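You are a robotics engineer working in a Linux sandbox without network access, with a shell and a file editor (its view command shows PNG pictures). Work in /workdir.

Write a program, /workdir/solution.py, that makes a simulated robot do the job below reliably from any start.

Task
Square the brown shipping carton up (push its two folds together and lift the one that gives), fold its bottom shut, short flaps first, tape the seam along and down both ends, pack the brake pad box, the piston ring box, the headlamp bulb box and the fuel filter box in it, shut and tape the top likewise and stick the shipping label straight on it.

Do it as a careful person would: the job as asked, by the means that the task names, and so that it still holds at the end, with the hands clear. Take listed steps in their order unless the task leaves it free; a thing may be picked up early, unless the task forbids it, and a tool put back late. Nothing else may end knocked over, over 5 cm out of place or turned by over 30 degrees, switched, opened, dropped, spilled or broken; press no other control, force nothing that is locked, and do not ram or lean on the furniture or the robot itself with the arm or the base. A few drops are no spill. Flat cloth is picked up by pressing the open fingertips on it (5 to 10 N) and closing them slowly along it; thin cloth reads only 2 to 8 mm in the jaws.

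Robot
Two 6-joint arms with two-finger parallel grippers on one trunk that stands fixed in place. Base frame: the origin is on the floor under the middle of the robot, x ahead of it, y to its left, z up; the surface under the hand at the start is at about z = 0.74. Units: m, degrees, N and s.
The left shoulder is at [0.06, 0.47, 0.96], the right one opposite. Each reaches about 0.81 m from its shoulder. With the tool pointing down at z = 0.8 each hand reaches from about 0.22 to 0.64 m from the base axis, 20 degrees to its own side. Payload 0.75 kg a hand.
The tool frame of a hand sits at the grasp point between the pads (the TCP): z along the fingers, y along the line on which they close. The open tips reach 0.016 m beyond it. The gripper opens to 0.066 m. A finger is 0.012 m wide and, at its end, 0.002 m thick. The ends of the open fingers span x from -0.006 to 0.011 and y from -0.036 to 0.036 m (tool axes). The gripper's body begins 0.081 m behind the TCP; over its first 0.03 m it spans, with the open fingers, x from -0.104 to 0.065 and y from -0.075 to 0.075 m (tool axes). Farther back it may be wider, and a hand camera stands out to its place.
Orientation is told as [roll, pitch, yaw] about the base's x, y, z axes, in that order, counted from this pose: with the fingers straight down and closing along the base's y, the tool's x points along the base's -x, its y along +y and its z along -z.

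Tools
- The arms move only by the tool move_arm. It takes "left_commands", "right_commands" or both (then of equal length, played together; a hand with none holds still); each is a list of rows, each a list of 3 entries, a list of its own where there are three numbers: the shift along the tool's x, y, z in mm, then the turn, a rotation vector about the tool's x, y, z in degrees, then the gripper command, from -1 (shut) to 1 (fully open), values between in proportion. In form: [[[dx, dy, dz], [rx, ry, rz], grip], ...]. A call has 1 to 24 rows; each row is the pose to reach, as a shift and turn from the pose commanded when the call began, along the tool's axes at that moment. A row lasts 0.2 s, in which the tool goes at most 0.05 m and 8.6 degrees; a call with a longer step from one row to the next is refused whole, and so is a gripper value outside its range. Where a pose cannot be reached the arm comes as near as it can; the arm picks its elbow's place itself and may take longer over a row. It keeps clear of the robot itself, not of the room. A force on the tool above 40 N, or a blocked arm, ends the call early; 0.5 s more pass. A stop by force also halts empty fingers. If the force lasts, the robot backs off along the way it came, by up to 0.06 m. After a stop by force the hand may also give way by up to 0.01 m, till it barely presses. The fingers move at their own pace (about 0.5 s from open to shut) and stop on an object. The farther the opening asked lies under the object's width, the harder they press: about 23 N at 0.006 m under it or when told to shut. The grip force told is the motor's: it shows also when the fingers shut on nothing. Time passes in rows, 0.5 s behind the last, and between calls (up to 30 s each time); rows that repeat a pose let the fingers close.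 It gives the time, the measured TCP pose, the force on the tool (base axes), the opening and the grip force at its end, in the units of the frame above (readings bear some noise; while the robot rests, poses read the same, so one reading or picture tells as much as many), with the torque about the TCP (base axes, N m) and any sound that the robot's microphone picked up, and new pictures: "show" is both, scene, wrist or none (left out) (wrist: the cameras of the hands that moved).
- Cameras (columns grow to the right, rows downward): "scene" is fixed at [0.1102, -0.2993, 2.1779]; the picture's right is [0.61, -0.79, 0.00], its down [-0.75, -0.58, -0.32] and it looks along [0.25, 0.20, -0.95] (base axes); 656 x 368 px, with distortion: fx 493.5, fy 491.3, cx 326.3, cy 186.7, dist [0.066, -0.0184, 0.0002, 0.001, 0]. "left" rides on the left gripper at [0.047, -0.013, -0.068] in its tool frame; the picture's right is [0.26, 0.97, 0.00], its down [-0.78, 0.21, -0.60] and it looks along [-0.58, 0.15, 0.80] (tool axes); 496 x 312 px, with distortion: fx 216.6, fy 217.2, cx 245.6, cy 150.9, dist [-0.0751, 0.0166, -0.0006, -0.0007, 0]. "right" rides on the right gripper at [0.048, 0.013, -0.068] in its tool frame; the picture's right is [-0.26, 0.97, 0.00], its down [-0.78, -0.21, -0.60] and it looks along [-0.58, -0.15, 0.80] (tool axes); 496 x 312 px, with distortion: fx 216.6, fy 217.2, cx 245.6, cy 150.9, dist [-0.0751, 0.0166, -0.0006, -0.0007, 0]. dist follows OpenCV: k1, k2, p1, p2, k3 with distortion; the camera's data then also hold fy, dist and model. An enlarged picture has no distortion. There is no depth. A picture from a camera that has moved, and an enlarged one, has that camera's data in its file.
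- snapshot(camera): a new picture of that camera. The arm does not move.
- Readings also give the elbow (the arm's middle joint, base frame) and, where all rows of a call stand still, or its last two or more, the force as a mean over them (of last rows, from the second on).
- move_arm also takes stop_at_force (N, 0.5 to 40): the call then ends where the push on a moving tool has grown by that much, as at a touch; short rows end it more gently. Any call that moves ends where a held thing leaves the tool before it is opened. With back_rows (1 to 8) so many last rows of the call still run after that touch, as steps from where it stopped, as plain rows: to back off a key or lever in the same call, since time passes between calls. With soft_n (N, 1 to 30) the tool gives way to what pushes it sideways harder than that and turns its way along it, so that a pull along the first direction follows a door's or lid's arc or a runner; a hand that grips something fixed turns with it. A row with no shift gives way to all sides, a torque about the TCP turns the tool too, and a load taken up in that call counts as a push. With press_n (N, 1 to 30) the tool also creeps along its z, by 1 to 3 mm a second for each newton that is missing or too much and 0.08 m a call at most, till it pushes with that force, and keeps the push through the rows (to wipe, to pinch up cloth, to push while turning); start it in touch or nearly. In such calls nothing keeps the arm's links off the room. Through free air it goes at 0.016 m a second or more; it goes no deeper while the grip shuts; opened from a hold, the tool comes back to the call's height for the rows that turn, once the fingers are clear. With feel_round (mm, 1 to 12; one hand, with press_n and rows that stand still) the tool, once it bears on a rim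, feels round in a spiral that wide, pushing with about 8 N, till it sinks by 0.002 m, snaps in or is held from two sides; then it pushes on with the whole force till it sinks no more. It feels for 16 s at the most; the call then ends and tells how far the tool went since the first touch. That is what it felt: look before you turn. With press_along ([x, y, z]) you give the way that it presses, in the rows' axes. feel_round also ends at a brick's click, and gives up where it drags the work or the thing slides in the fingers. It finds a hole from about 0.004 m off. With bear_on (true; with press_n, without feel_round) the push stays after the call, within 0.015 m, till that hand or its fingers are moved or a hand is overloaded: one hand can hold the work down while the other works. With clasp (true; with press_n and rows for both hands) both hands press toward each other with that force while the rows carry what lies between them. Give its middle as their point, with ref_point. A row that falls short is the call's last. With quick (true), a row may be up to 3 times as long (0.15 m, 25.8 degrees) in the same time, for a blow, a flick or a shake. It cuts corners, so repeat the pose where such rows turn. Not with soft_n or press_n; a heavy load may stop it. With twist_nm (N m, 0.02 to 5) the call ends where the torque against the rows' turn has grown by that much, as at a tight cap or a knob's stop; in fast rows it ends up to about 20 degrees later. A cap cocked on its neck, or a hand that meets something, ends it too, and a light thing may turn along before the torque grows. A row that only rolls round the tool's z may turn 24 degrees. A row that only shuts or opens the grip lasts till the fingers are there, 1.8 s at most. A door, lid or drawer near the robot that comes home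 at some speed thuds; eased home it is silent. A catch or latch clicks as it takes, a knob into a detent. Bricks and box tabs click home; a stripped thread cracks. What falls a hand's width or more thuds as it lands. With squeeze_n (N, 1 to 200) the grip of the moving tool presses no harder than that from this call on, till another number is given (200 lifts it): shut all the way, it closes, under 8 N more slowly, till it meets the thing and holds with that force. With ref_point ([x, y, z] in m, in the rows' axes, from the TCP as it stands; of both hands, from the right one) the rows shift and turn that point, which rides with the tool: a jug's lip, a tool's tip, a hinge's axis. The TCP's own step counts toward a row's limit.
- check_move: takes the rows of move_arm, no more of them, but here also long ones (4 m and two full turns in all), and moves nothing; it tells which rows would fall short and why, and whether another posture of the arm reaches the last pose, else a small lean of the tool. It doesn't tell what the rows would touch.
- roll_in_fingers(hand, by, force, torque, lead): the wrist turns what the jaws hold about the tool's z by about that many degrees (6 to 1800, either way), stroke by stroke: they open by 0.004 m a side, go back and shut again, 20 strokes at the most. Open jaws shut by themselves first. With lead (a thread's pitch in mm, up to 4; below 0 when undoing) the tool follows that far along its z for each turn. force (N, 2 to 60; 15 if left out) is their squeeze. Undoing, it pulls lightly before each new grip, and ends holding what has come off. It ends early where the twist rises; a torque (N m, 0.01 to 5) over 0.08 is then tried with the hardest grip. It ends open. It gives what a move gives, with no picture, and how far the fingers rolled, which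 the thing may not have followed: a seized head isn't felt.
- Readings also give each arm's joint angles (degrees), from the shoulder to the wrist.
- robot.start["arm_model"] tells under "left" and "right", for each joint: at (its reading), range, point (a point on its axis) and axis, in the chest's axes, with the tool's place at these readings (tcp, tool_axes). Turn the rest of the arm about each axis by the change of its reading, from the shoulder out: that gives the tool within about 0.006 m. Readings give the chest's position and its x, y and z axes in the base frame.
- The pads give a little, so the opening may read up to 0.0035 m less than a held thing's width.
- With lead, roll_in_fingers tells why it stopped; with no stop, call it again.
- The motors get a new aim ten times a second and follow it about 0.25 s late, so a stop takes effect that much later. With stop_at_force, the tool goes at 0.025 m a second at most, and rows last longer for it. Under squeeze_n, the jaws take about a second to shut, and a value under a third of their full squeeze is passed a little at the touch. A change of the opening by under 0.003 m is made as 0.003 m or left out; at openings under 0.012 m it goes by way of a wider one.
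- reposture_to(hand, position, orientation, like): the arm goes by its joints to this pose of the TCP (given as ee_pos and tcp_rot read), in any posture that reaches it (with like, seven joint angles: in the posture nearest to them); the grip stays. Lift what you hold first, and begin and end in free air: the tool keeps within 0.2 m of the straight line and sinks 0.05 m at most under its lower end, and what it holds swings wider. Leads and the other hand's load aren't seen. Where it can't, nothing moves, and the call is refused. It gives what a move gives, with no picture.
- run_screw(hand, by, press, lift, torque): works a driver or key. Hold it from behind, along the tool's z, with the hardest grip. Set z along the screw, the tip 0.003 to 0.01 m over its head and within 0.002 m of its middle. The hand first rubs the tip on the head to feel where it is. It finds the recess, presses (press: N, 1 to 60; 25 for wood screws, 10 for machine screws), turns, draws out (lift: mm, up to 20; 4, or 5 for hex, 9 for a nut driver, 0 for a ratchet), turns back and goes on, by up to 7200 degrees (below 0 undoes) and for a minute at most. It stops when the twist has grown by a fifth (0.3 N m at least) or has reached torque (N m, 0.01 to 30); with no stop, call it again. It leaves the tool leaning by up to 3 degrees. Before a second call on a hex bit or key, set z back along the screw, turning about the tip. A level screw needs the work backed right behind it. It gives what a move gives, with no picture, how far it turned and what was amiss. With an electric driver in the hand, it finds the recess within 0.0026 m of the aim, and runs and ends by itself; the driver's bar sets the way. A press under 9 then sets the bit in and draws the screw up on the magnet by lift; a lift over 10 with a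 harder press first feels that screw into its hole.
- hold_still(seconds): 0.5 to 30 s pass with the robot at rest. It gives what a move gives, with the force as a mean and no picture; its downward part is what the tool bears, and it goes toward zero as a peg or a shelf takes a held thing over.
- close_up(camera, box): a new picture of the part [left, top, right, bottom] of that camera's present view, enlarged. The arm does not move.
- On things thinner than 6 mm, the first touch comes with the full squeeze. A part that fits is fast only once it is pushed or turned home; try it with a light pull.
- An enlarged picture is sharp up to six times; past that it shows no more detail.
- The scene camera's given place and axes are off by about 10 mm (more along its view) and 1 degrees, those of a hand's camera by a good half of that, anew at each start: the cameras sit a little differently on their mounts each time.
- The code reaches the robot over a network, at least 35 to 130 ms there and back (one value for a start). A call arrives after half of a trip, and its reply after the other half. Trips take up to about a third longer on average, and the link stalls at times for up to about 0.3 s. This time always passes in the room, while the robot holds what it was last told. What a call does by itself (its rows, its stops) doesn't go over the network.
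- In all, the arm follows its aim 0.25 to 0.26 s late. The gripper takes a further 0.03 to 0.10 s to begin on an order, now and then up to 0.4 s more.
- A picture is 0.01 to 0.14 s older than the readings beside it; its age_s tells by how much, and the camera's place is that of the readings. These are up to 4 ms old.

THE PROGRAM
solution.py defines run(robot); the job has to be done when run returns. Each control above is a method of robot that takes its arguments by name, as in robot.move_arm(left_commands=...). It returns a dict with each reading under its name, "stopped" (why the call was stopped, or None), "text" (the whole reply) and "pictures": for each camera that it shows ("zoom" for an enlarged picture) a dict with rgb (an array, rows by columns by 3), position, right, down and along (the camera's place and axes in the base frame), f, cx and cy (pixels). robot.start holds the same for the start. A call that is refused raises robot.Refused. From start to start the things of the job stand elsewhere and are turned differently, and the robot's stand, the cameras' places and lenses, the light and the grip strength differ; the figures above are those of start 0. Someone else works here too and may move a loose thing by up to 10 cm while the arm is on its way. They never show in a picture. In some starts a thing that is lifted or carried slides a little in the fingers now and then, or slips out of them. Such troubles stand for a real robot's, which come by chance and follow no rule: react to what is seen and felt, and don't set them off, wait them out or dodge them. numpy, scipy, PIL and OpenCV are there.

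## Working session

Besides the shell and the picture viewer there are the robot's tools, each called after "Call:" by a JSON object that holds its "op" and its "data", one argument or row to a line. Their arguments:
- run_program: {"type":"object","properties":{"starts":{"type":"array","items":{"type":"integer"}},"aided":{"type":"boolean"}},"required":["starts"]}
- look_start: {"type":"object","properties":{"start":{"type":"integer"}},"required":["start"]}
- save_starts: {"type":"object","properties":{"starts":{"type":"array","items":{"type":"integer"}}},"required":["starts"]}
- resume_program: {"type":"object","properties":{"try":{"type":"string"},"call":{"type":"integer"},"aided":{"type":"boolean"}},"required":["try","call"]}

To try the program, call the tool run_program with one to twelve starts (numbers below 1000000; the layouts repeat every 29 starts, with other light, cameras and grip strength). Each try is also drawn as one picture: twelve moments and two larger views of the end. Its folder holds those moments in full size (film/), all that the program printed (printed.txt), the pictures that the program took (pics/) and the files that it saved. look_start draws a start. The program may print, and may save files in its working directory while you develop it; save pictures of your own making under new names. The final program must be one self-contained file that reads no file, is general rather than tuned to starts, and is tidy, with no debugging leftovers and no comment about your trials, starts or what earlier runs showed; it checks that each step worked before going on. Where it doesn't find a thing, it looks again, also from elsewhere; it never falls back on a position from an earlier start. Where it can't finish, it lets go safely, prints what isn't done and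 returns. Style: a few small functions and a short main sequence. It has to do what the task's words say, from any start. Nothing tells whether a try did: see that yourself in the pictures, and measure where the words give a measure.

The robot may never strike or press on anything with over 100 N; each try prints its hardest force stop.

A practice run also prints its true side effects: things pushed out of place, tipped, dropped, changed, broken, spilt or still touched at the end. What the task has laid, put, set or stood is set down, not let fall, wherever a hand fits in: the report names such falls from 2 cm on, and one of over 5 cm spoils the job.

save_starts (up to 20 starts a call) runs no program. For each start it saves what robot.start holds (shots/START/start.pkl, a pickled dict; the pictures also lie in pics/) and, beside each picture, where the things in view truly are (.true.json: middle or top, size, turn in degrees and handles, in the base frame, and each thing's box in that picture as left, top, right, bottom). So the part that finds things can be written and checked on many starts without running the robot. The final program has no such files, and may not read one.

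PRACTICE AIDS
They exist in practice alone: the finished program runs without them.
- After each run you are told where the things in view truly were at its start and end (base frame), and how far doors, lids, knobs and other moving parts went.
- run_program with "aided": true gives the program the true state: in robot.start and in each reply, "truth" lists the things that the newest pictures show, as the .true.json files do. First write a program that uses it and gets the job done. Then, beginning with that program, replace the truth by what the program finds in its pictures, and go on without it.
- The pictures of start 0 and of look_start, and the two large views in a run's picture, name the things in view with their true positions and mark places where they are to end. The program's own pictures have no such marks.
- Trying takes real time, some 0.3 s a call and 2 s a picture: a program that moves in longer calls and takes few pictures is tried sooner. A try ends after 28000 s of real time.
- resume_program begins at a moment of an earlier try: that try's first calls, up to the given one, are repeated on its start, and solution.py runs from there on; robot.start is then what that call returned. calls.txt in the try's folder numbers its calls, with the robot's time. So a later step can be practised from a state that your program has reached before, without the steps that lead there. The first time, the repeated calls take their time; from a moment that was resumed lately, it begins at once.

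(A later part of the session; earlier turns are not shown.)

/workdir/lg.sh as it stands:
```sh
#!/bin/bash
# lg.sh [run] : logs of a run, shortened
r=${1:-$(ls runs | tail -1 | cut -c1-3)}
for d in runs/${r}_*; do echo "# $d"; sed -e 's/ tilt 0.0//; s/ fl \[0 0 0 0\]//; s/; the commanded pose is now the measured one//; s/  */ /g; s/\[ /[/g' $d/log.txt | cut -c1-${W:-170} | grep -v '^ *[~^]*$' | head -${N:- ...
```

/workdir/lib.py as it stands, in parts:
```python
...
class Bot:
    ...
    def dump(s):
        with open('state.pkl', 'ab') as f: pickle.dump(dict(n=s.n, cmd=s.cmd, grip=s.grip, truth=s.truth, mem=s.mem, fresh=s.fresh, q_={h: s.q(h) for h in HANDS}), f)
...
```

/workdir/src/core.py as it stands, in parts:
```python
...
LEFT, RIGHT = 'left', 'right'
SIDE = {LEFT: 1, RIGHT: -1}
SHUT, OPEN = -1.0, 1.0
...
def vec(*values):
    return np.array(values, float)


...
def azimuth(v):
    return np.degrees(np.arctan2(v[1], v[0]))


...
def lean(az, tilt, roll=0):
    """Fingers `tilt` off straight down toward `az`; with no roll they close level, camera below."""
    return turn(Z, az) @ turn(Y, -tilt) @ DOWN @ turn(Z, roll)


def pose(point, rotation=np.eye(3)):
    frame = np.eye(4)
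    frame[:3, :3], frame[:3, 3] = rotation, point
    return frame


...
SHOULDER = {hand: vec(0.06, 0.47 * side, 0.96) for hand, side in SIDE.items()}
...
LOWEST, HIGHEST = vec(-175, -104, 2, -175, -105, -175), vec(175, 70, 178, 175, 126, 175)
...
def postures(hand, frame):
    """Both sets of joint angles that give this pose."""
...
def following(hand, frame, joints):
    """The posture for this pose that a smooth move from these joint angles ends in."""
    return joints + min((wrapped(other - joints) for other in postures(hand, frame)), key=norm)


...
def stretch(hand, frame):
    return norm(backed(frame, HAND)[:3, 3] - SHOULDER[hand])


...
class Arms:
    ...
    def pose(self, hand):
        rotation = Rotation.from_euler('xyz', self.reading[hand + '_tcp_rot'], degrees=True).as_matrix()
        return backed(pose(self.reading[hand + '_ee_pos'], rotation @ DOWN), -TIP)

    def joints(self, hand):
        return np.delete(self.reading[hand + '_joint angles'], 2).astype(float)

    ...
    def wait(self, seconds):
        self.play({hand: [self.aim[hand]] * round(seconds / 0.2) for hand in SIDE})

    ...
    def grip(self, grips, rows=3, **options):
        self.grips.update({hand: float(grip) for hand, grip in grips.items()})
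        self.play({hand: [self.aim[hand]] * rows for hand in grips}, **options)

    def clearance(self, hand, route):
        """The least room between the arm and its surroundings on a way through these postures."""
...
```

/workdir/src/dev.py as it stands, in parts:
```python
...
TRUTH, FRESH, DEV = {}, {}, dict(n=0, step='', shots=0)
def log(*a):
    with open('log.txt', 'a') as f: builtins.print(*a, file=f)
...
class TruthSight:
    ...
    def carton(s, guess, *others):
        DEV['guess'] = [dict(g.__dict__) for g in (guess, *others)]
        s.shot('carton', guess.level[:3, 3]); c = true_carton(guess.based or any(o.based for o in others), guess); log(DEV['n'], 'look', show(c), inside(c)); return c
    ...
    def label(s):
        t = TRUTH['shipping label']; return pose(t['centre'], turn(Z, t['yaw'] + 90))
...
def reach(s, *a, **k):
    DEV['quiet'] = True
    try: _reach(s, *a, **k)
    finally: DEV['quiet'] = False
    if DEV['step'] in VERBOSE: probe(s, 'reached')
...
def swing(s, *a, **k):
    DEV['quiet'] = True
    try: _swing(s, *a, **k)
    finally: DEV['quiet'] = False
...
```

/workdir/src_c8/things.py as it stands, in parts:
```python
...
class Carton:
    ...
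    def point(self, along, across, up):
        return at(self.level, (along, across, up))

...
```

View /workdir/v/m.png

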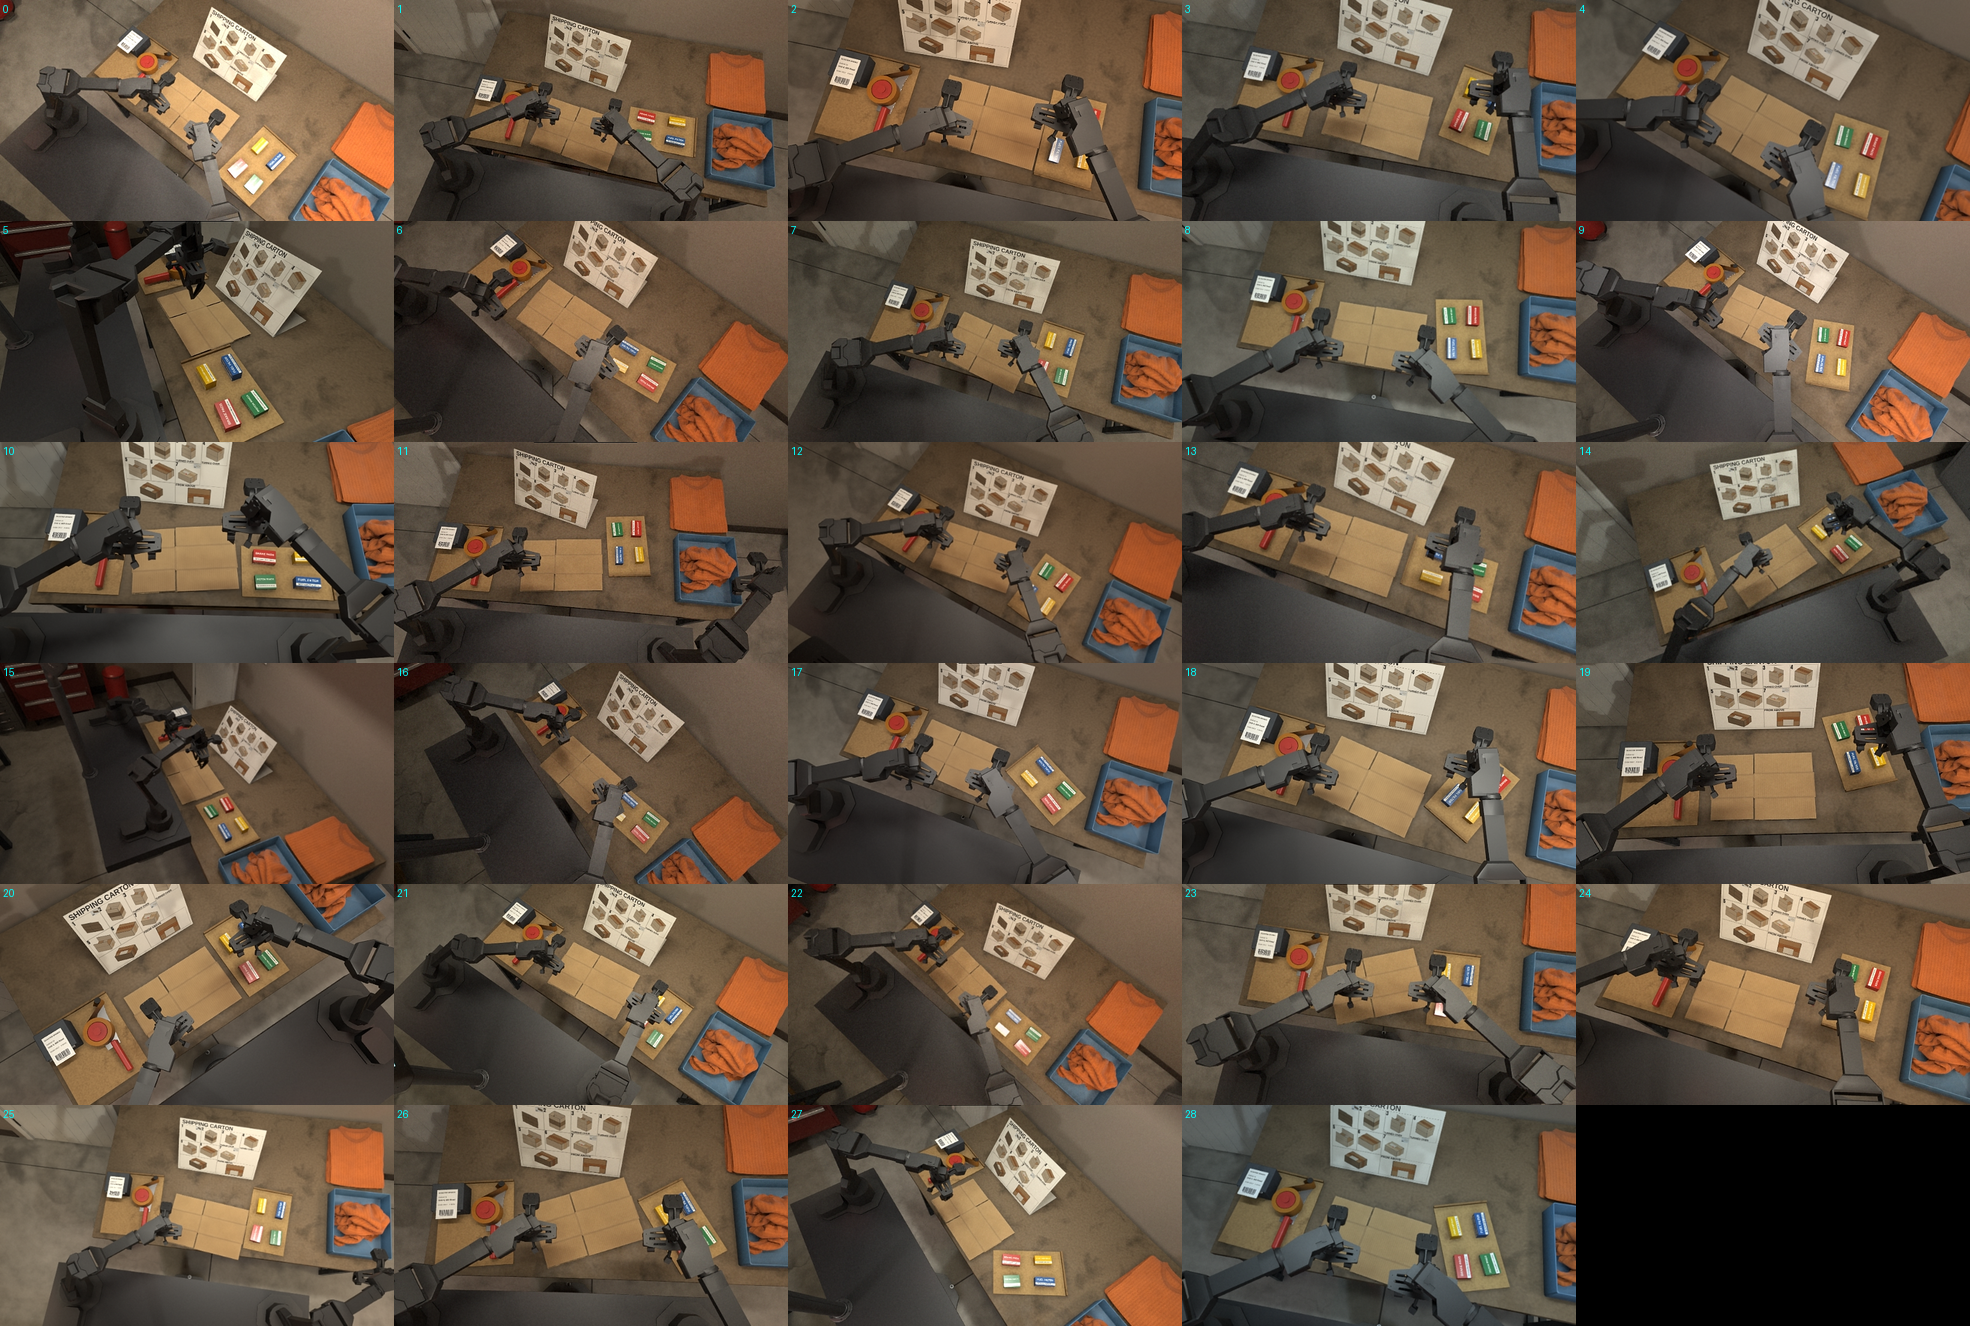

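```bash
cd /workdir && cat > x13.py <<'E'
def ident(job):
    arms, rng, out = job.arms, np.random.default_rng(1), []
    out.append(dict(hand='scene', pic=arms.robot.snapshot(camera='scene')['pictures']['scene'], truth=dict(TRUTH)))
    goods = np.mean([f[:3, 3] for f in job.goods.values()], 0); flat = job.carton.point(0, 0, 0)
    for hand in (RIGHT, LEFT):
        home = arms.joints(hand); n = 0
        while n < 22:
            target = (goods, flat)[n % 2] if hand == RIGHT else (flat, (flat + job.label[:3, 3]) / 2)[n % 2]
            R = lean(azimuth(target - SHOULDER[hand]) + rng.uniform(-70, 70), rng.choice([0, 10, 20, 40, 55]), rng.choice([0, 0, 90, -90, 180]))
            along = R @ vec(-.58, .15 * SIDE[hand], .8)
            if along[2] > -.55: continue
            eye = target + rng.uniform(-.03, .03, 3) - along * rng.uniform(.24, .36)
            f = pose(eye - R @ vec(.047, 0, -.084), R)
            if f[2, 3] < .87 or stretch(hand, f) > .57 or stretch(hand, f) < .25 or f[0, 3] > .55 or f[0, 3] < .22: continue
            q = postures(hand, f)[0]
            if min(*(q - LOWEST), *(HIGHEST - q)) < 6 or abs(q[4]) < 20 or arms.clearance(hand, [q]) < .03: continue
            try:
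                arms.swing(hand, q); arms.reach({hand: f}, tolerance=.02); arms.wait(.6)
            except Trouble as t: log(t); continue
            r = arms.robot.snapshot(camera=hand); n += 1
            out.append(dict(hand=hand, pic=r['pictures'][hand], q=arms.joints(hand), aim=following(hand, arms.aim[hand], arms.joints(hand)), pose=arms.pose(hand), truth=dict(TRUTH)))
            if n in (5, 6): arms.grip({hand: SHUT if n == 5 else OPEN})
        arms.swing(hand, home)
    pickle.dump(out, open('ident.pkl', 'wb'))
STEPS = (survey, ident)
E
./b.py -x x13.py
```

```text
(no output)
```

Call:
{"op": "run_program", "data": {
  "starts": [3,15,0],
  "aided": true
}}

```text
start 3: the program ran to its end; ended at 328 s after 206 calls; force stops 0; side effects: none; picture: runs/130_start3/film.png
truly, at the start (base frame, m): brake pad box middle [0.435, -0.424, 0.764], turned -17.0 degrees; brown shipping carton inside top [0.37, -0.008, 0.828], turned -96.0 degrees; piston ring box middle [0.412, -0.522, 0.76], turned -10.0 degrees; headlamp bulb box middle [0.581, -0.458, 0.769], turned -12.0 degrees; fuel filter box middle [0.558, -0.556, 0.768], turned -15.0 degrees; shipping label middle [0.504, 0.413, 0.824], turned -92.0 degrees; brown shipping carton left bottom flap middle [0.328, 0.032, 0.749], turned to 0.0 degrees (shut 90.0, open 0.0); brown shipping carton front bottom flap middle [0.321, -0.003, 0.742], turned to 0.0 degrees (shut 90.0, open 0.0); brown shipping carton left wall middle [0.418, 0.022, 0.749], turned to 2.0 degrees (shut 90.0, open 0.0); brown shipping carton left top flap middle [0.507, 0.013, 0.749], turned to 0.0 degrees (shut 90.0, open 0.0); brown shipping carton front top flap middle [0.508, -0.022, 0.742], turned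 to 0.0 degrees (shut 90.0, open 0.0); brown shipping carton back bottom flap middle [0.304, -0.172, 0.752], turned to 0.0 degrees (shut 90.0, open 0.0); brown shipping carton back wall middle [0.397, -0.182, 0.752], turned to 178.0 degrees (shut 90.0, open 0.0); brown shipping carton right wall middle [0.393, -0.217, 0.745], turned to 2.0 degrees (shut 90.0, open 0.0); brown shipping carton back top flap middle [0.49, -0.191, 0.752], turned to 0.0 degrees (shut 90.0, open 0.0); spares board middle [0.507, -0.492, 0.75], turned -103.0 degrees
truly, at the end (base frame, m): brown shipping carton middle [0.414, -0.013, 0.742], turned -96.0 degrees; brake pad box middle [0.435, -0.424, 0.764], turned -17.0 degrees; brown shipping carton inside top [0.37, -0.008, 0.828], turned -96.0 degrees; piston ring box middle [0.412, -0.522, 0.76], turned -10.0 degrees; headlamp bulb box middle [0.581, -0.458, 0.769], turned -12.0 degrees; fuel filter box middle [0.558, -0.556, 0.768], turned -15.0 degrees; shipping label middle [0.504, 0.413, 0.824], turned -92.0 degrees; red tape gun middle [0.438, 0.268, 0.778], turned -2.0 degrees; label feeder middle [0.53, 0.412, 0.786], turned -92.0 degrees; tape board middle [0.442, 0.333, 0.75], turned -92.0 degrees; spares board middle [0.507, -0.492, 0.75], turned -103.0 degrees; brown shipping carton left top flap middle [0.507, 0.013, 0.749], turned to 0.0 degrees (shut 90.0, open 0.0)
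truly, parts that move: brown shipping carton left bottom flap turns from 90 (shut) to 0 (open) degrees: 0 at the start, 0 to 0 on the way, 0 at the end; brown shipping carton front bottom flap turns from 90 (shut) to 0 (open) degrees: 0 at the start, 0 to 0 on the way, 0 at the end; brown shipping carton left wall turns from 90 (shut) to 0 (open) degrees: 2 at the start, 2 to 2 on the way, 2 at the end; brown shipping carton left top flap turns from 90 (shut) to 0 (open) degrees: 0 at the start, 0 to 0 on the way, 0 at the end; brown shipping carton front top flap turns from 90 (shut) to 0 (open) degrees: 0 at the start, 0 to 0 on the way, 0 at the end; brown shipping carton back bottom flap turns from 90 (shut) to 0 (open) degrees: 0 at the start, 0 to 0 on the way, 0 at the end; brown shipping carton back wall turns from 90 (shut) to 0 (open) degrees: 178 at the start, 178 to 178 on the way, 178 at the end; brown shipping carton right wall turns from 90 (shut) to 0 (open) degrees: 2 at the start, 2 to 2 on the way, 2 at the end

start 15: the program ran to its end; ended at 361 s after 212 calls; force stops 0; side effects: none; picture: runs/130_start15/film.png
truly, at the start (base frame, m): brake pad box middle [0.449, -0.461, 0.764], turned -91.0 degrees; brown shipping carton inside top [0.301, -0.066, 0.828], turned -87.0 degrees; piston ring box middle [0.349, -0.467, 0.76], turned -84.0 degrees; headlamp bulb box middle [0.458, -0.611, 0.769], turned -86.0 degrees; fuel filter box middle [0.358, -0.617, 0.768], turned -89.0 degrees; shipping label middle [0.468, 0.368, 0.824], turned -87.0 degrees; brown shipping carton left bottom flap middle [0.254, -0.033, 0.749], turned to 0.0 degrees (shut 90.0, open 0.0); brown shipping carton left wall middle [0.344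, -0.029, 0.749], turned to 2.0 degrees (shut 90.0, open 0.0); brown shipping carton front bottom flap middle [0.252, -0.069, 0.742], turned to 0.0 degrees (shut 90.0, open 0.0); brown shipping carton left top flap middle [0.434, -0.025, 0.749], turned to 0.0 degrees (shut 90.0, open 0.0); brown shipping carton front top flap middle [0.439, -0.06, 0.742], turned to 0.0 degrees (shut 90.0, open 0.0); brown shipping carton back bottom flap middle [0.26, -0.238, 0.752], turned to 0.0 degrees (shut 90.0, open 0.0); brown shipping carton back wall middle [0.354, -0.234, 0.752], turned to 178.0 degrees (shut 90.0, open 0.0); brown shipping carton back top flap middle [0.447, -0.229, 0.752], turned to 0.0 degrees (shut 90.0, open 0.0); red tape gun middle [0.415, 0.218, 0.778], turned 3.0 degrees; spares board middle [0.404, -0.549, 0.75], turned -177.0 degrees
truly, at the end (base frame, m): brown shipping carton middle [0.346, -0.064, 0.742], turned -87.0 degrees; brake pad box middle [0.449, -0.461, 0.764], turned -91.0 degrees; brown shipping carton inside top [0.301, -0.066, 0.828], turned -87.0 degrees; piston ring box middle [0.349, -0.467, 0.76], turned -84.0 degrees; headlamp bulb box middle [0.458, -0.611, 0.769], turned -86.0 degrees; fuel filter box middle [0.358, -0.617, 0.768], turned -89.0 degrees; shipping label middle [0.468, 0.368, 0.824], turned -87.0 degrees
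truly, parts that move: brown shipping carton left bottom flap turns from 90 (shut) to 0 (open) degrees: 0 at the start, 0 to 0 on the way, 0 at the end; brown shipping carton left wall turns from 90 (shut) to 0 (open) degrees: 2 at the start, 2 to 2 on the way, 2 at the end; brown shipping carton front bottom flap turns from 90 (shut) to 0 (open) degrees: 0 at the start, 0 to 0 on the way, 0 at the end; brown shipping carton left top flap turns from 90 (shut) to 0 (open) degrees: 0 at the start, 0 to 0 on the way, 0 at the end; brown shipping carton front top flap turns from 90 (shut) to 0 (open) degrees: 0 at the start, 0 to 0 on the way, 0 at the end; brown shipping carton back bottom flap turns from 90 (shut) to 0 (open) degrees: 0 at the start, 0 to 0 on the way, 0 at the end; brown shipping carton back wall turns from 90 (shut) to 0 (open) degrees: 178 at the start, 178 to 178 on the way, 178 at the end; brown shipping carton back top flap turns from 90 (shut) to 0 (open) degrees: 0 at the start, 0 to 0 on the way, 0 at the end

start 0: the program ran to its end; ended at 330 s after 205 calls; force stops 0; side effects: none; picture: runs/130_start0/film.png
truly, at the start (base frame, m): brake pad box middle [0.385, -0.308, 0.764], turned -11.0 degrees; brown shipping carton inside top [0.425, 0.125, 0.828], turned -90.0 degrees; piston ring box middle [0.372, -0.407, 0.76], turned -4.0 degrees; headlamp bulb box middle [0.534, -0.327, 0.769], turned -6.0 degrees; fuel filter box middle [0.521, -0.426, 0.768], turned -9.0 degrees; shipping label middle [0.555, 0.522, 0.824], turned -90.0 degrees; brown shipping carton left bottom flap middle [0.38, 0.16, 0.749], turned to 0.0 degrees (shut 90.0, open 0.0); brown shipping carton front bottom flap middle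 [0.376, 0.125, 0.742], turned to 0.0 degrees (shut 90.0, open 0.0); brown shipping carton left wall middle [0.47, 0.16, 0.749], turned to 2.0 degrees (shut 90.0, open 0.0); brown shipping carton back bottom flap middle [0.376, -0.045, 0.752], turned to 0.0 degrees (shut 90.0, open 0.0); brown shipping carton back wall middle [0.47, -0.045, 0.752], turned to 178.0 degrees (shut 90.0, open 0.0); brown shipping carton left top flap middle [0.56, 0.16, 0.749], turned to 0.0 degrees (shut 90.0, open 0.0); brown shipping carton front top flap middle [0.564, 0.125, 0.742], turned to 0.0 degrees (shut 90.0, open 0.0); brown shipping carton back top flap middle [0.564, -0.045, 0.752], turned to 0.0 degrees (shut 90.0, open 0.0); spares board middle [0.463, -0.368, 0.75], turned -97.0 degrees; red tape gun middle [0.494, 0.375, 0.778], turned 0.0 degrees
truly, at the end (base frame, m): brake pad box middle [0.385, -0.308, 0.764], turned -11.0 degrees; brown shipping carton inside top [0.425, 0.125, 0.828], turned -90.0 degrees; piston ring box middle [0.372, -0.407, 0.76], turned -4.0 degrees; headlamp bulb box middle [0.534, -0.327, 0.769], turned -6.0 degrees; fuel filter box middle [0.521, -0.426, 0.768], turned -9.0 degrees; shipping label middle [0.555, 0.522, 0.824], turned -90.0 degrees
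truly, parts that move: brown shipping carton left bottom flap turns from 90 (shut) to 0 (open) degrees: 0 at the start, 0 to 0 on the way, 0 at the end; brown shipping carton front bottom flap turns from 90 (shut) to 0 (open) degrees: 0 at the start, 0 to 0 on the way, 0 at the end; brown shipping carton left wall turns from 90 (shut) to 0 (open) degrees: 2 at the start, 2 to 2 on the way, 2 at the end; brown shipping carton back bottom flap turns from 90 (shut) to 0 (open) degrees: 0 at the start, 0 to 0 on the way, 0 at the end; brown shipping carton back wall turns from 90 (shut) to 0 (open) degrees: 178 at the start, 178 to 178 on the way, 178 at the end; brown shipping carton left top flap turns from 90 (shut) to 0 (open) degrees: 0 at the start, 0 to 0 on the way, 0 at the end; brown shipping carton front top flap turns from 90 (shut) to 0 (open) degrees: 0 at the start, 0 to 0 on the way, 0 at the end; brown shipping carton back top flap turns from 90 (shut) to 0 (open) degrees: 0 at the start, 0 to 0 on the way, 0 at the end
```

```bash
cd /workdir; N=20 W=170 ./lg.sh; ls -la runs/130*/ident.pkl
```

```text
# runs/130_start0
== 0 survey call 1 t=0.0
== 1 ident call 6 t=5.0
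== end call 205 t 330.1
# runs/130_start15
== 0 survey call 1 t=0.0
== 1 ident call 6 t=7.5
== end call 212 t 360.6
# runs/130_start3
== 0 survey call 1 t=0.0
== 1 ident call 6 t=4.4
== end call 206 t 328.4
-rw-r--r-- 1 agent agent 21319293 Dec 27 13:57 runs/130_start0/ident.pkl
-rw-r--r-- 1 agent agent 21322981 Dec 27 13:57 runs/130_start15/ident.pkl
-rw-r--r-- 1 agent agent 21327798 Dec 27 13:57 runs/130_start3/ident.pkl
```

```bash
cd /workdir; ls; wc -l src/*.py; cat src/core.py
```

```text
__pycache__
b.py
br.py
dry.py
dry2.py
dryhooks.py
e1.py
e10.py
e11.py
e12.py
e13.py
e14.py
e15.py
e16.py
e17.py
e18.py
e19.py
e2.py
e20.py
e21.py
e3.py
e4.py
e5.py
e6.py
e7.py
e8.py
e9.py
k1.py
k2.py
k3.py
k4.py
k5.py
k6.py
lay.py
lg.sh
lib.py
mk.sh
mont.py
pics
rect.py
rooms.py
runs
shots
solution.py
src
src_c8
start0
v
x1.py
x10.py
x11.py
x12.py
x13.py
x1t.py
x2.py
x3.py
x4.py
x5.py
x6.py
x7.py
x8.py
x9.py
  384 src/core.py
  174 src/dev.py
  644 src/job.py
   66 src/things.py
 1268 total
"""Squares up a shipping carton, tapes its bottom, packs it, tapes its top and labels it.

Lengths are in metres, angles in degrees and poses are 4 x 4 matrices in the base frame.
A hand's pose is that of the point between its fingertips.
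"""
import re
from contextlib import suppress
from dataclasses import dataclass, replace
from itertools import cycle, groupby, product

import cv2
import numpy as np
from numpy.linalg import inv, norm
from scipy.spatial.transform import Rotation

X, Y, Z = np.eye(3)
LEFT, RIGHT = 'left', 'right'
SIDE = {LEFT: 1, RIGHT: -1}
SHUT, OPEN = -1.0, 1.0
TABLE = 0.74
DOWN = np.diag([-1.0, 1.0, -1.0])


class Trouble(Exception):
    """A step did not go as it should."""


# ---------------------------------------------------------------- geometry

def vec(*values):
    return np.array(values, float)


def unit(v):
    return v / norm(v)


def heading(az):
    return vec(np.cos(np.radians(az)), np.sin(np.radians(az)), 0)


def azimuth(v):
    return np.degrees(np.arctan2(v[1], v[0]))


def wrapped(angle, period=360):
    return (angle + period / 2) % period - period / 2


def turn(axis, angle):
    return cv2.Rodrigues(unit(axis) * np.radians(angle))[0]


def turn_vector(rotation):
    return Rotation.from_matrix(rotation).as_rotvec(degrees=True)


def lean(az, tilt, roll=0):
    """Fingers `tilt` off straight down toward `az`; with no roll they close level, camera below."""
    return turn(Z, az) @ turn(Y, -tilt) @ DOWN @ turn(Z, roll)


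def pose(point, rotation=np.eye(3)):
    frame = np.eye(4)
    frame[:3, :3], frame[:3, 3] = rotation, point
    return frame


def at(frame, points):
    return np.asarray(points, float) @ frame[:3, :3].T + frame[:3, 3]


def shifted(frame, shift):
    return pose(frame[:3, 3] + shift, frame[:3, :3])


def backed(frame, distance):
    return shifted(frame, -distance * frame[:3, 2])


def turned(frame, pivot, axis, angle):
    return pose(pivot, turn(axis, angle)) @ shifted(frame, -pivot)


def blend(a, b, share):
    rotation = cv2.Rodrigues(np.radians(turn_vector(a[:3, :3].T @ b[:3, :3])) * share)[0]
    return pose(a[:3, 3] + share * (b[:3, 3] - a[:3, 3]), a[:3, :3] @ rotation)


def apart(a, b):
    return norm(a[:3, 3] - b[:3, 3]), norm(turn_vector(a[:3, :3].T @ b[:3, :3]))


def sweep(first, last, step=10):
    return np.linspace(first, last, int(abs(last - first) / step) + 2)


def box_distance(points, frame, half):
    beyond = np.abs(at(inv(frame), points)) - half
    return norm(np.maximum(beyond, 0), axis=-1) + np.minimum(beyond.max(-1), 0)


# ---------------------------------------------------------------- the arms

SHOULDER = {hand: vec(0.06, 0.47 * side, 0.96) for hand, side in SIDE.items()}
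UPPER_ARM, FOREARM, HAND, TIP, REACH = vec(0.06, 0, 0.3), 0.3, 0.216, 0.016, 0.59
LOWEST, HIGHEST = vec(-175, -104, 2, -175, -105, -175), vec(175, 70, 178, 175, 126, 175)
STIFFNESS = vec(80, 210, 210, 25, 80, 8)  # N m per radian
SAG, MOST_GIVE = 0.006, 0.062
HAND_BALLS = np.array([(0, y, z, r) for y, z, r in ((0, -0.16, 0.04), (0, -0.216, 0.04))]
                      + [(0, s * y, z, r) for s in (-1, 1) for y, z, r in
                         ((0.03, -0.008, 0.008), (0.03, -0.055, 0.02), (0.055, -0.118, 0.028))]
                      + [(-0.08, 0, -0.115, 0.028), (0.04, 0, -0.115, 0.028)])


def joint_frames(hand, joints):
    """Each joint's axis and a point on it, and the hand's pose."""
    roll = -SIDE[hand] * Z
    point, rotation, axes, points = SHOULDER[hand], np.eye(3), [], []
    links = (0 * Z, UPPER_ARM, FOREARM * Z, 0 * Z, 0 * Z, HAND * Z)
    for angle, axis, link in zip(joints, (roll, Y, Y, roll, Y, roll), links):
        axes.append(rotation @ axis)
        points.append(point)
        rotation = rotation @ turn(axis, angle)
        point = point + rotation @ link
    return np.array(axes), np.array(points), pose(point, rotation)


def arm_balls(hand, joints):
    """Centres and radii of balls that fill the arm."""
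    _, points, frame = joint_frames(hand, joints)
    links = np.vstack([np.linspace(points[k], points[k + 1], 6) for k in (1, 2)])
    return np.vstack([links, at(frame, HAND_BALLS[:, :3])]), np.r_[[0.045] * len(links), HAND_BALLS[:, 3]]


def postures(hand, frame):
    """Both sets of joint angles that give this pose."""
    side, upper = SIDE[hand], norm(UPPER_ARM)
    wrist = frame[:3, 3] - HAND * frame[:3, 2] - SHOULDER[hand]
    span = min(norm(wrist), upper + FOREARM - 1e-6)
    rise = np.arctan2(norm(wrist[:2]), wrist[2]) - np.arccos((upper ** 2 + span ** 2 - FOREARM ** 2) / (2 * upper * span))
    bend = np.arccos((span ** 2 - upper ** 2 - FOREARM ** 2) / (2 * upper * FOREARM))
    crank = np.arctan2(UPPER_ARM[0], UPPER_ARM[2])
    arm = vec(-side * azimuth(wrist), np.degrees(rise - crank), np.degrees(bend + crank))
    rest = (turn(Z, azimuth(wrist)) @ turn(Y, arm[1] + arm[2])).T @ frame[:3, :3]
    first, last = -side * azimuth(rest[:, 2]), -side * azimuth(rest[2] * vec(-1, 1, 1))
    pitch = np.degrees(np.arccos(np.clip(rest[2, 2], -1, 1)))
    return np.r_[arm, first, pitch, last], np.r_[arm, wrapped(first + 180), -pitch, wrapped(last + 180)]


def following(hand, frame, joints):
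    """The posture for this pose that a smooth move from these joint angles ends in."""
    return joints + min((wrapped(other - joints) for other in postures(hand, frame)), key=norm)


def joint_room(hand, path, joints):
    """How far the joints stay from their limits along a path begun in this posture."""
    room = np.inf
    for a, b in zip(path[:1] + path, path):
        for share in np.linspace(0, 1, int(apart(a, b)[1] / 15) + 2)[1:]:
            joints = following(hand, blend(a, b, share), joints)
            room = min(room, *(joints - LOWEST), *(HIGHEST - joints))
    return room


def stretch(hand, frame):
    return norm(backed(frame, HAND)[:3, 3] - SHOULDER[hand])


def seconds_for(hand, a, b, speed, spin, laden):
    """A nearly straight arm has to bend slowly, or the friction of its elbow reads as a blow."""
    spans = stretch(hand, a), stretch(hand, b)
    bending = np.interp(max(spans) + 0.035 * laden, (0.53, 0.57, 0.59, 0.62), (0.25, 0.06, 0.025, 0.015))
    return max(*np.divide(apart(a, b), (speed, spin)), np.ptp(spans) / bending)


def within_reach(hand, frame, tool=(0, 0, 0)):
    """The pose, leant toward the shoulder about the fingertips or a tool as far as the arm's length and swing call for."""
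    pivot = at(frame, tool)
    axis, best, least = np.cross(SHOULDER[hand] - pivot, pivot - backed(frame, HAND)[:3, 3]), frame, np.inf
    for angle in range(60):
        leant = turned(frame, pivot, axis, angle)
        excess = 1000 * max(stretch(hand, leant) - REACH, 0) + max(postures(hand, leant)[0][1] + 4 - HIGHEST[1], 0)
        if excess >= least:
            break
        best, least = leant, excess
    return best


def raised(joints, angle):
    """The posture lifted at the shoulder, but not so far that the wrist comes over it."""
    wrist = turn(Y, joints[1]) @ (UPPER_ARM + turn(Y, joints[2]) @ Z * FOREARM)
    return joints - vec(0, np.clip(np.degrees(np.arctan2(wrist[0], wrist[2])) - 25, 0, angle), 0, 0, 0, 0)


def between(route):
    """Postures a few degrees apart along a way through these."""
    return route[:1] + [joints for a, b in zip(route, route[1:])
                        for joints in np.linspace(a, b, int(np.ceil(np.abs(b - a).max() / 6)) + 1)[1:]]


def opened(width):
    """The gripper command for this opening."""
    return min(OPEN, width / 0.033 - 1)


class Arms:
    """Moves the hands along paths of poses and keeps track of what they were told."""

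    def __init__(self, robot):
        self.robot, self.reading, self.heard, self.row = robot, robot.start, '', 0
        self.grips = {hand: OPEN for hand in SIDE}
        self.aim = {hand: self.pose(hand) for hand in SIDE}
        self.lag = {hand: SAG * Z for hand in SIDE}
        self.tool = {hand: 0 * Z for hand in SIDE}  # the point of each hand that is steered and that pushes
        self.obstacles = {}

    def pose(self, hand):
        rotation = Rotation.from_euler('xyz', self.reading[hand + '_tcp_rot'], degrees=True).as_matrix()
        return backed(pose(self.reading[hand + '_ee_pos'], rotation @ DOWN), -TIP)

    def joints(self, hand):
        return np.delete(self.reading[hand + '_joint angles'], 2).astype(float)

    def opening(self, hand):
        return self.reading[hand + '_finger_gap']

    def goal(self, hand):
        return shifted(self.aim[hand], -self.lag[hand])

    def error(self, hand, goal):
        return at(goal, self.tool[hand]) - at(self.pose(hand), self.tool[hand])

    def call(self, name, hands, **arguments):
        self.reading = getattr(self.robot, name)(**arguments)
        self.heard += ' '.join(line for line in self.reading['text'].splitlines() if line.startswith('heard'))
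        if self.reading['stopped']:
            self.aim.update({hand: self.pose(hand) for hand in hands})
            raise Trouble(self.reading['stopped'])

    def play(self, rows, **options):
        """Sends one pose for each row and hand."""
        for self.row in range(0, len(next(iter(rows.values()))), 24):
            commands = {}
            for hand, frames in rows.items():
                start, frames = inv(backed(self.aim[hand], TIP)), frames[self.row:self.row + 24]
                steps = [start @ backed(frame, TIP) for frame in frames]
                commands[hand + '_commands'] = [
                    [(1000 * step[:3, 3]).tolist(), turn_vector(step[:3, :3]).tolist(), self.grips[hand]] for step in steps]
                self.aim[hand] = frames[-1]
            self.call('move_arm', rows, **commands, **options)

    def follow(self, paths, speed, spin, slowness=1):
        """The joints' friction can pass for a blow, so a path that was stopped is taken up once more, slowly."""
        rows = {hand: [self.aim[hand]] for hand in paths}
        for step in zip(*paths.values()):
            legs = {hand: (rows[hand][-1], frame) for hand, frame in zip(paths, step)}
            seconds = slowness * max(seconds_for(hand, *leg, speed, spin, self.tool[hand].any()) for hand, leg in legs.items())
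            count = max(1, int(np.ceil(seconds / 0.2)))
            for hand, leg in legs.items():
                rows[hand] += [blend(*leg, (row + 1) / count) for row in range(count)]
        try:
            self.play({hand: frames[1:] for hand, frames in rows.items()})
        except Trouble as trouble:
            stop = re.search(r'row (\d+).*force', str(trouble))
            if slowness > 1 or not stop:
                raise
            self.follow({hand: frames[self.row + int(stop[1]):] for hand, frames in rows.items()}, speed, spin, 3)

    def move(self, paths, speed=0.15, spin=35):
        """Follows a pose or a list of poses for each hand named; two lists go in step."""
        self.follow({hand: [within_reach(hand, shifted(frame, self.lag[hand]), self.tool[hand])
                            for frame in np.reshape(path, (-1, 4, 4))] for hand, path in paths.items()}, speed, spin)

    def relax(self, hands=SIDE):
        self.lag.update({hand: SAG * Z for hand in hands})

    def shift(self, shifts, speed=0.15):
        """Moves from where the hands are, whatever they were pressing toward."""
        self.relax(shifts)
        self.move({hand: [self.pose(hand), shifted(self.pose(hand), shift)] for hand, shift in shifts.items()}, speed)

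    def reach(self, paths, speed=0.12, tolerance=0.002):
        """Moves through free air and then makes up for the sag and friction of the joints."""
        self.move(paths, speed)
        goals = {hand: self.goal(hand) for hand in paths}
        for hand in paths:
            if norm(self.error(hand, self.aim[hand])) > 0.04:  # rows are relative, and the robot has lost their origin
                self.reposture(hand, following(hand, self.aim[hand], self.joints(hand)))
        for _ in range(3):
            errors = {hand: self.error(hand, goal) for hand, goal in goals.items()}
            errors = {hand: error for hand, error in errors.items() if norm(error) > tolerance}
            if not errors:
                break
            for hand, error in errors.items():
                self.lag[hand] = np.clip(self.lag[hand] + 0.8 * error, (-0.015, -0.015, -0.001), (0.015, 0.015, 0.025))
            self.move({hand: goals[hand] for hand in errors})

    def track(self, frames, pushes=None, firm=True):
        """Moves on under load and makes up in the next move for what the hands fell short by, except into something firm."""
        pushes = pushes or {hand: 0 * Z for hand in frames}
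        self.move({hand: self.pushing(hand, frame, pushes[hand]) for hand, frame in frames.items()}, 0.08, 25)
        for hand, frame in frames.items():
            error, way = self.error(hand, frame), firm * pushes[hand] / (norm(pushes[hand]) + 1e-9)
            self.lag[hand] = np.clip(self.lag[hand] + 0.6 * (error - error @ way * way), -0.035, 0.035)

    def touch(self, frames):
        """Sets fingertips down on what lies at these poses and gives the heights at which they came to rest."""
        for hand in frames:
            self.lag[hand][2] = SAG
        self.move({hand: self.pushing(hand, frame, -7 * Z) for hand, frame in frames.items()}, 0.03)
        return {hand: self.pose(hand)[2, 3] for hand in frames}

    def wait(self, seconds):
        self.play({hand: [self.aim[hand]] * round(seconds / 0.2) for hand in SIDE})

    def withdraw(self):
        """Draws both hands back from whatever they were at, and up."""
        self.relax()
        for hand in SIDE:
            frame = self.pose(hand)
            rise = np.clip(TABLE + 0.33 - frame[2, 3], 0, 0.12)
            eased = shifted(frame, 0.05 * rise * Z)
            with suppress(Trouble):
                self.move({hand: [eased, backed(eased, rise / 2), shifted(backed(eased, rise / 2), rise * Z)]}, 0.08)

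    def pushing(self, hand, frame, force):
        """The pose to aim for so that the soft joints push with this force at `frame`."""
        frame = within_reach(hand, frame, self.tool[hand])
        axes, points, _ = joint_frames(hand, following(hand, frame, self.joints(hand)))
        levers = np.cross(axes, frame[:3, 3] - points)
        give = np.cross(axes, at(frame, self.tool[hand]) - points) @ force / STIFFNESS
        give *= min(1, MOST_GIVE / (norm(give @ levers) + 1e-9))
        return pose(frame[:3, 3] + give @ levers, cv2.Rodrigues(give @ axes)[0] @ frame[:3, :3])

    def grip(self, grips, rows=3, **options):
        self.grips.update({hand: float(grip) for hand, grip in grips.items()})
        self.play({hand: [self.aim[hand]] * rows for hand in grips}, **options)

    def clearance(self, hand, route):
        """The least room between the arm and its surroundings on a way through these postures."""
        centres, radii = (np.concatenate(part) for part in zip(*(arm_balls(hand, joints) for joints in between(route))))
        other = LEFT if hand == RIGHT else RIGHT
        others, other_radii = arm_balls(other, self.joints(other))
        room = [box_distance(centres, *box) for box in self.obstacles.values()]
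        room.append((norm(centres[:, None] - others, axis=-1) - other_radii).min(1))
        return (np.min(room, axis=0) - radii).min()

    def reposture(self, hand, joints):
        frame = joint_frames(hand, joints)[2]
        angles = Rotation.from_matrix(frame[:3, :3] @ DOWN).as_euler('xyz', degrees=True)
        try:
            self.call('reposture_to', [hand], hand=hand, position=backed(frame, TIP)[:3, 3].tolist(),
                      orientation=angles.tolist(), like=np.insert(joints, 2, 0).tolist())
        except self.robot.Refused as refusal:
            raise Trouble(str(refusal))
        self.aim[hand] = frame

    def swing(self, hand, goal):
        """Goes by the joints to a posture, lifting the arm over what lies between."""
        start = self.joints(hand)
        if np.allclose(start, goal):
            return
        enough = min(0.04, self.clearance(hand, [start]), self.clearance(hand, [goal])) - 0.004
        best, room = None, -np.inf
        for up, down in sorted(product((0, 12, 25, 40, 60), repeat=2), key=sum):
            route = [start, raised(start, up), raised(goal, down), goal]
            if room < enough and (found := self.clearance(hand, route)) > room:
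                best, room = route, found
        self.relax([hand])
        # Rows cannot steer the wrist where it is straight, so that part is left to the joints.
        for straight, part in groupby(between(best)[1:], key=lambda joints: abs(joints[4]) < 15):
            part = list(part)
            if straight:
                for joints in part[::-6][::-1]:
                    self.reposture(hand, joints)
            else:
                self.move({hand: [joint_frames(hand, joints)[2] for joints in part]}, 0.24, 42)

    def travel(self, hand, *path):
        """Goes to the start of a path, in the posture from which all of it can be followed."""
        path = [within_reach(hand, frame) for frame in path]
        self.swing(hand, max(postures(hand, path[0]), key=lambda joints: min(joint_room(hand, path, joints), 12)
                             - 0.01 * norm(joints - self.joints(hand))))
```

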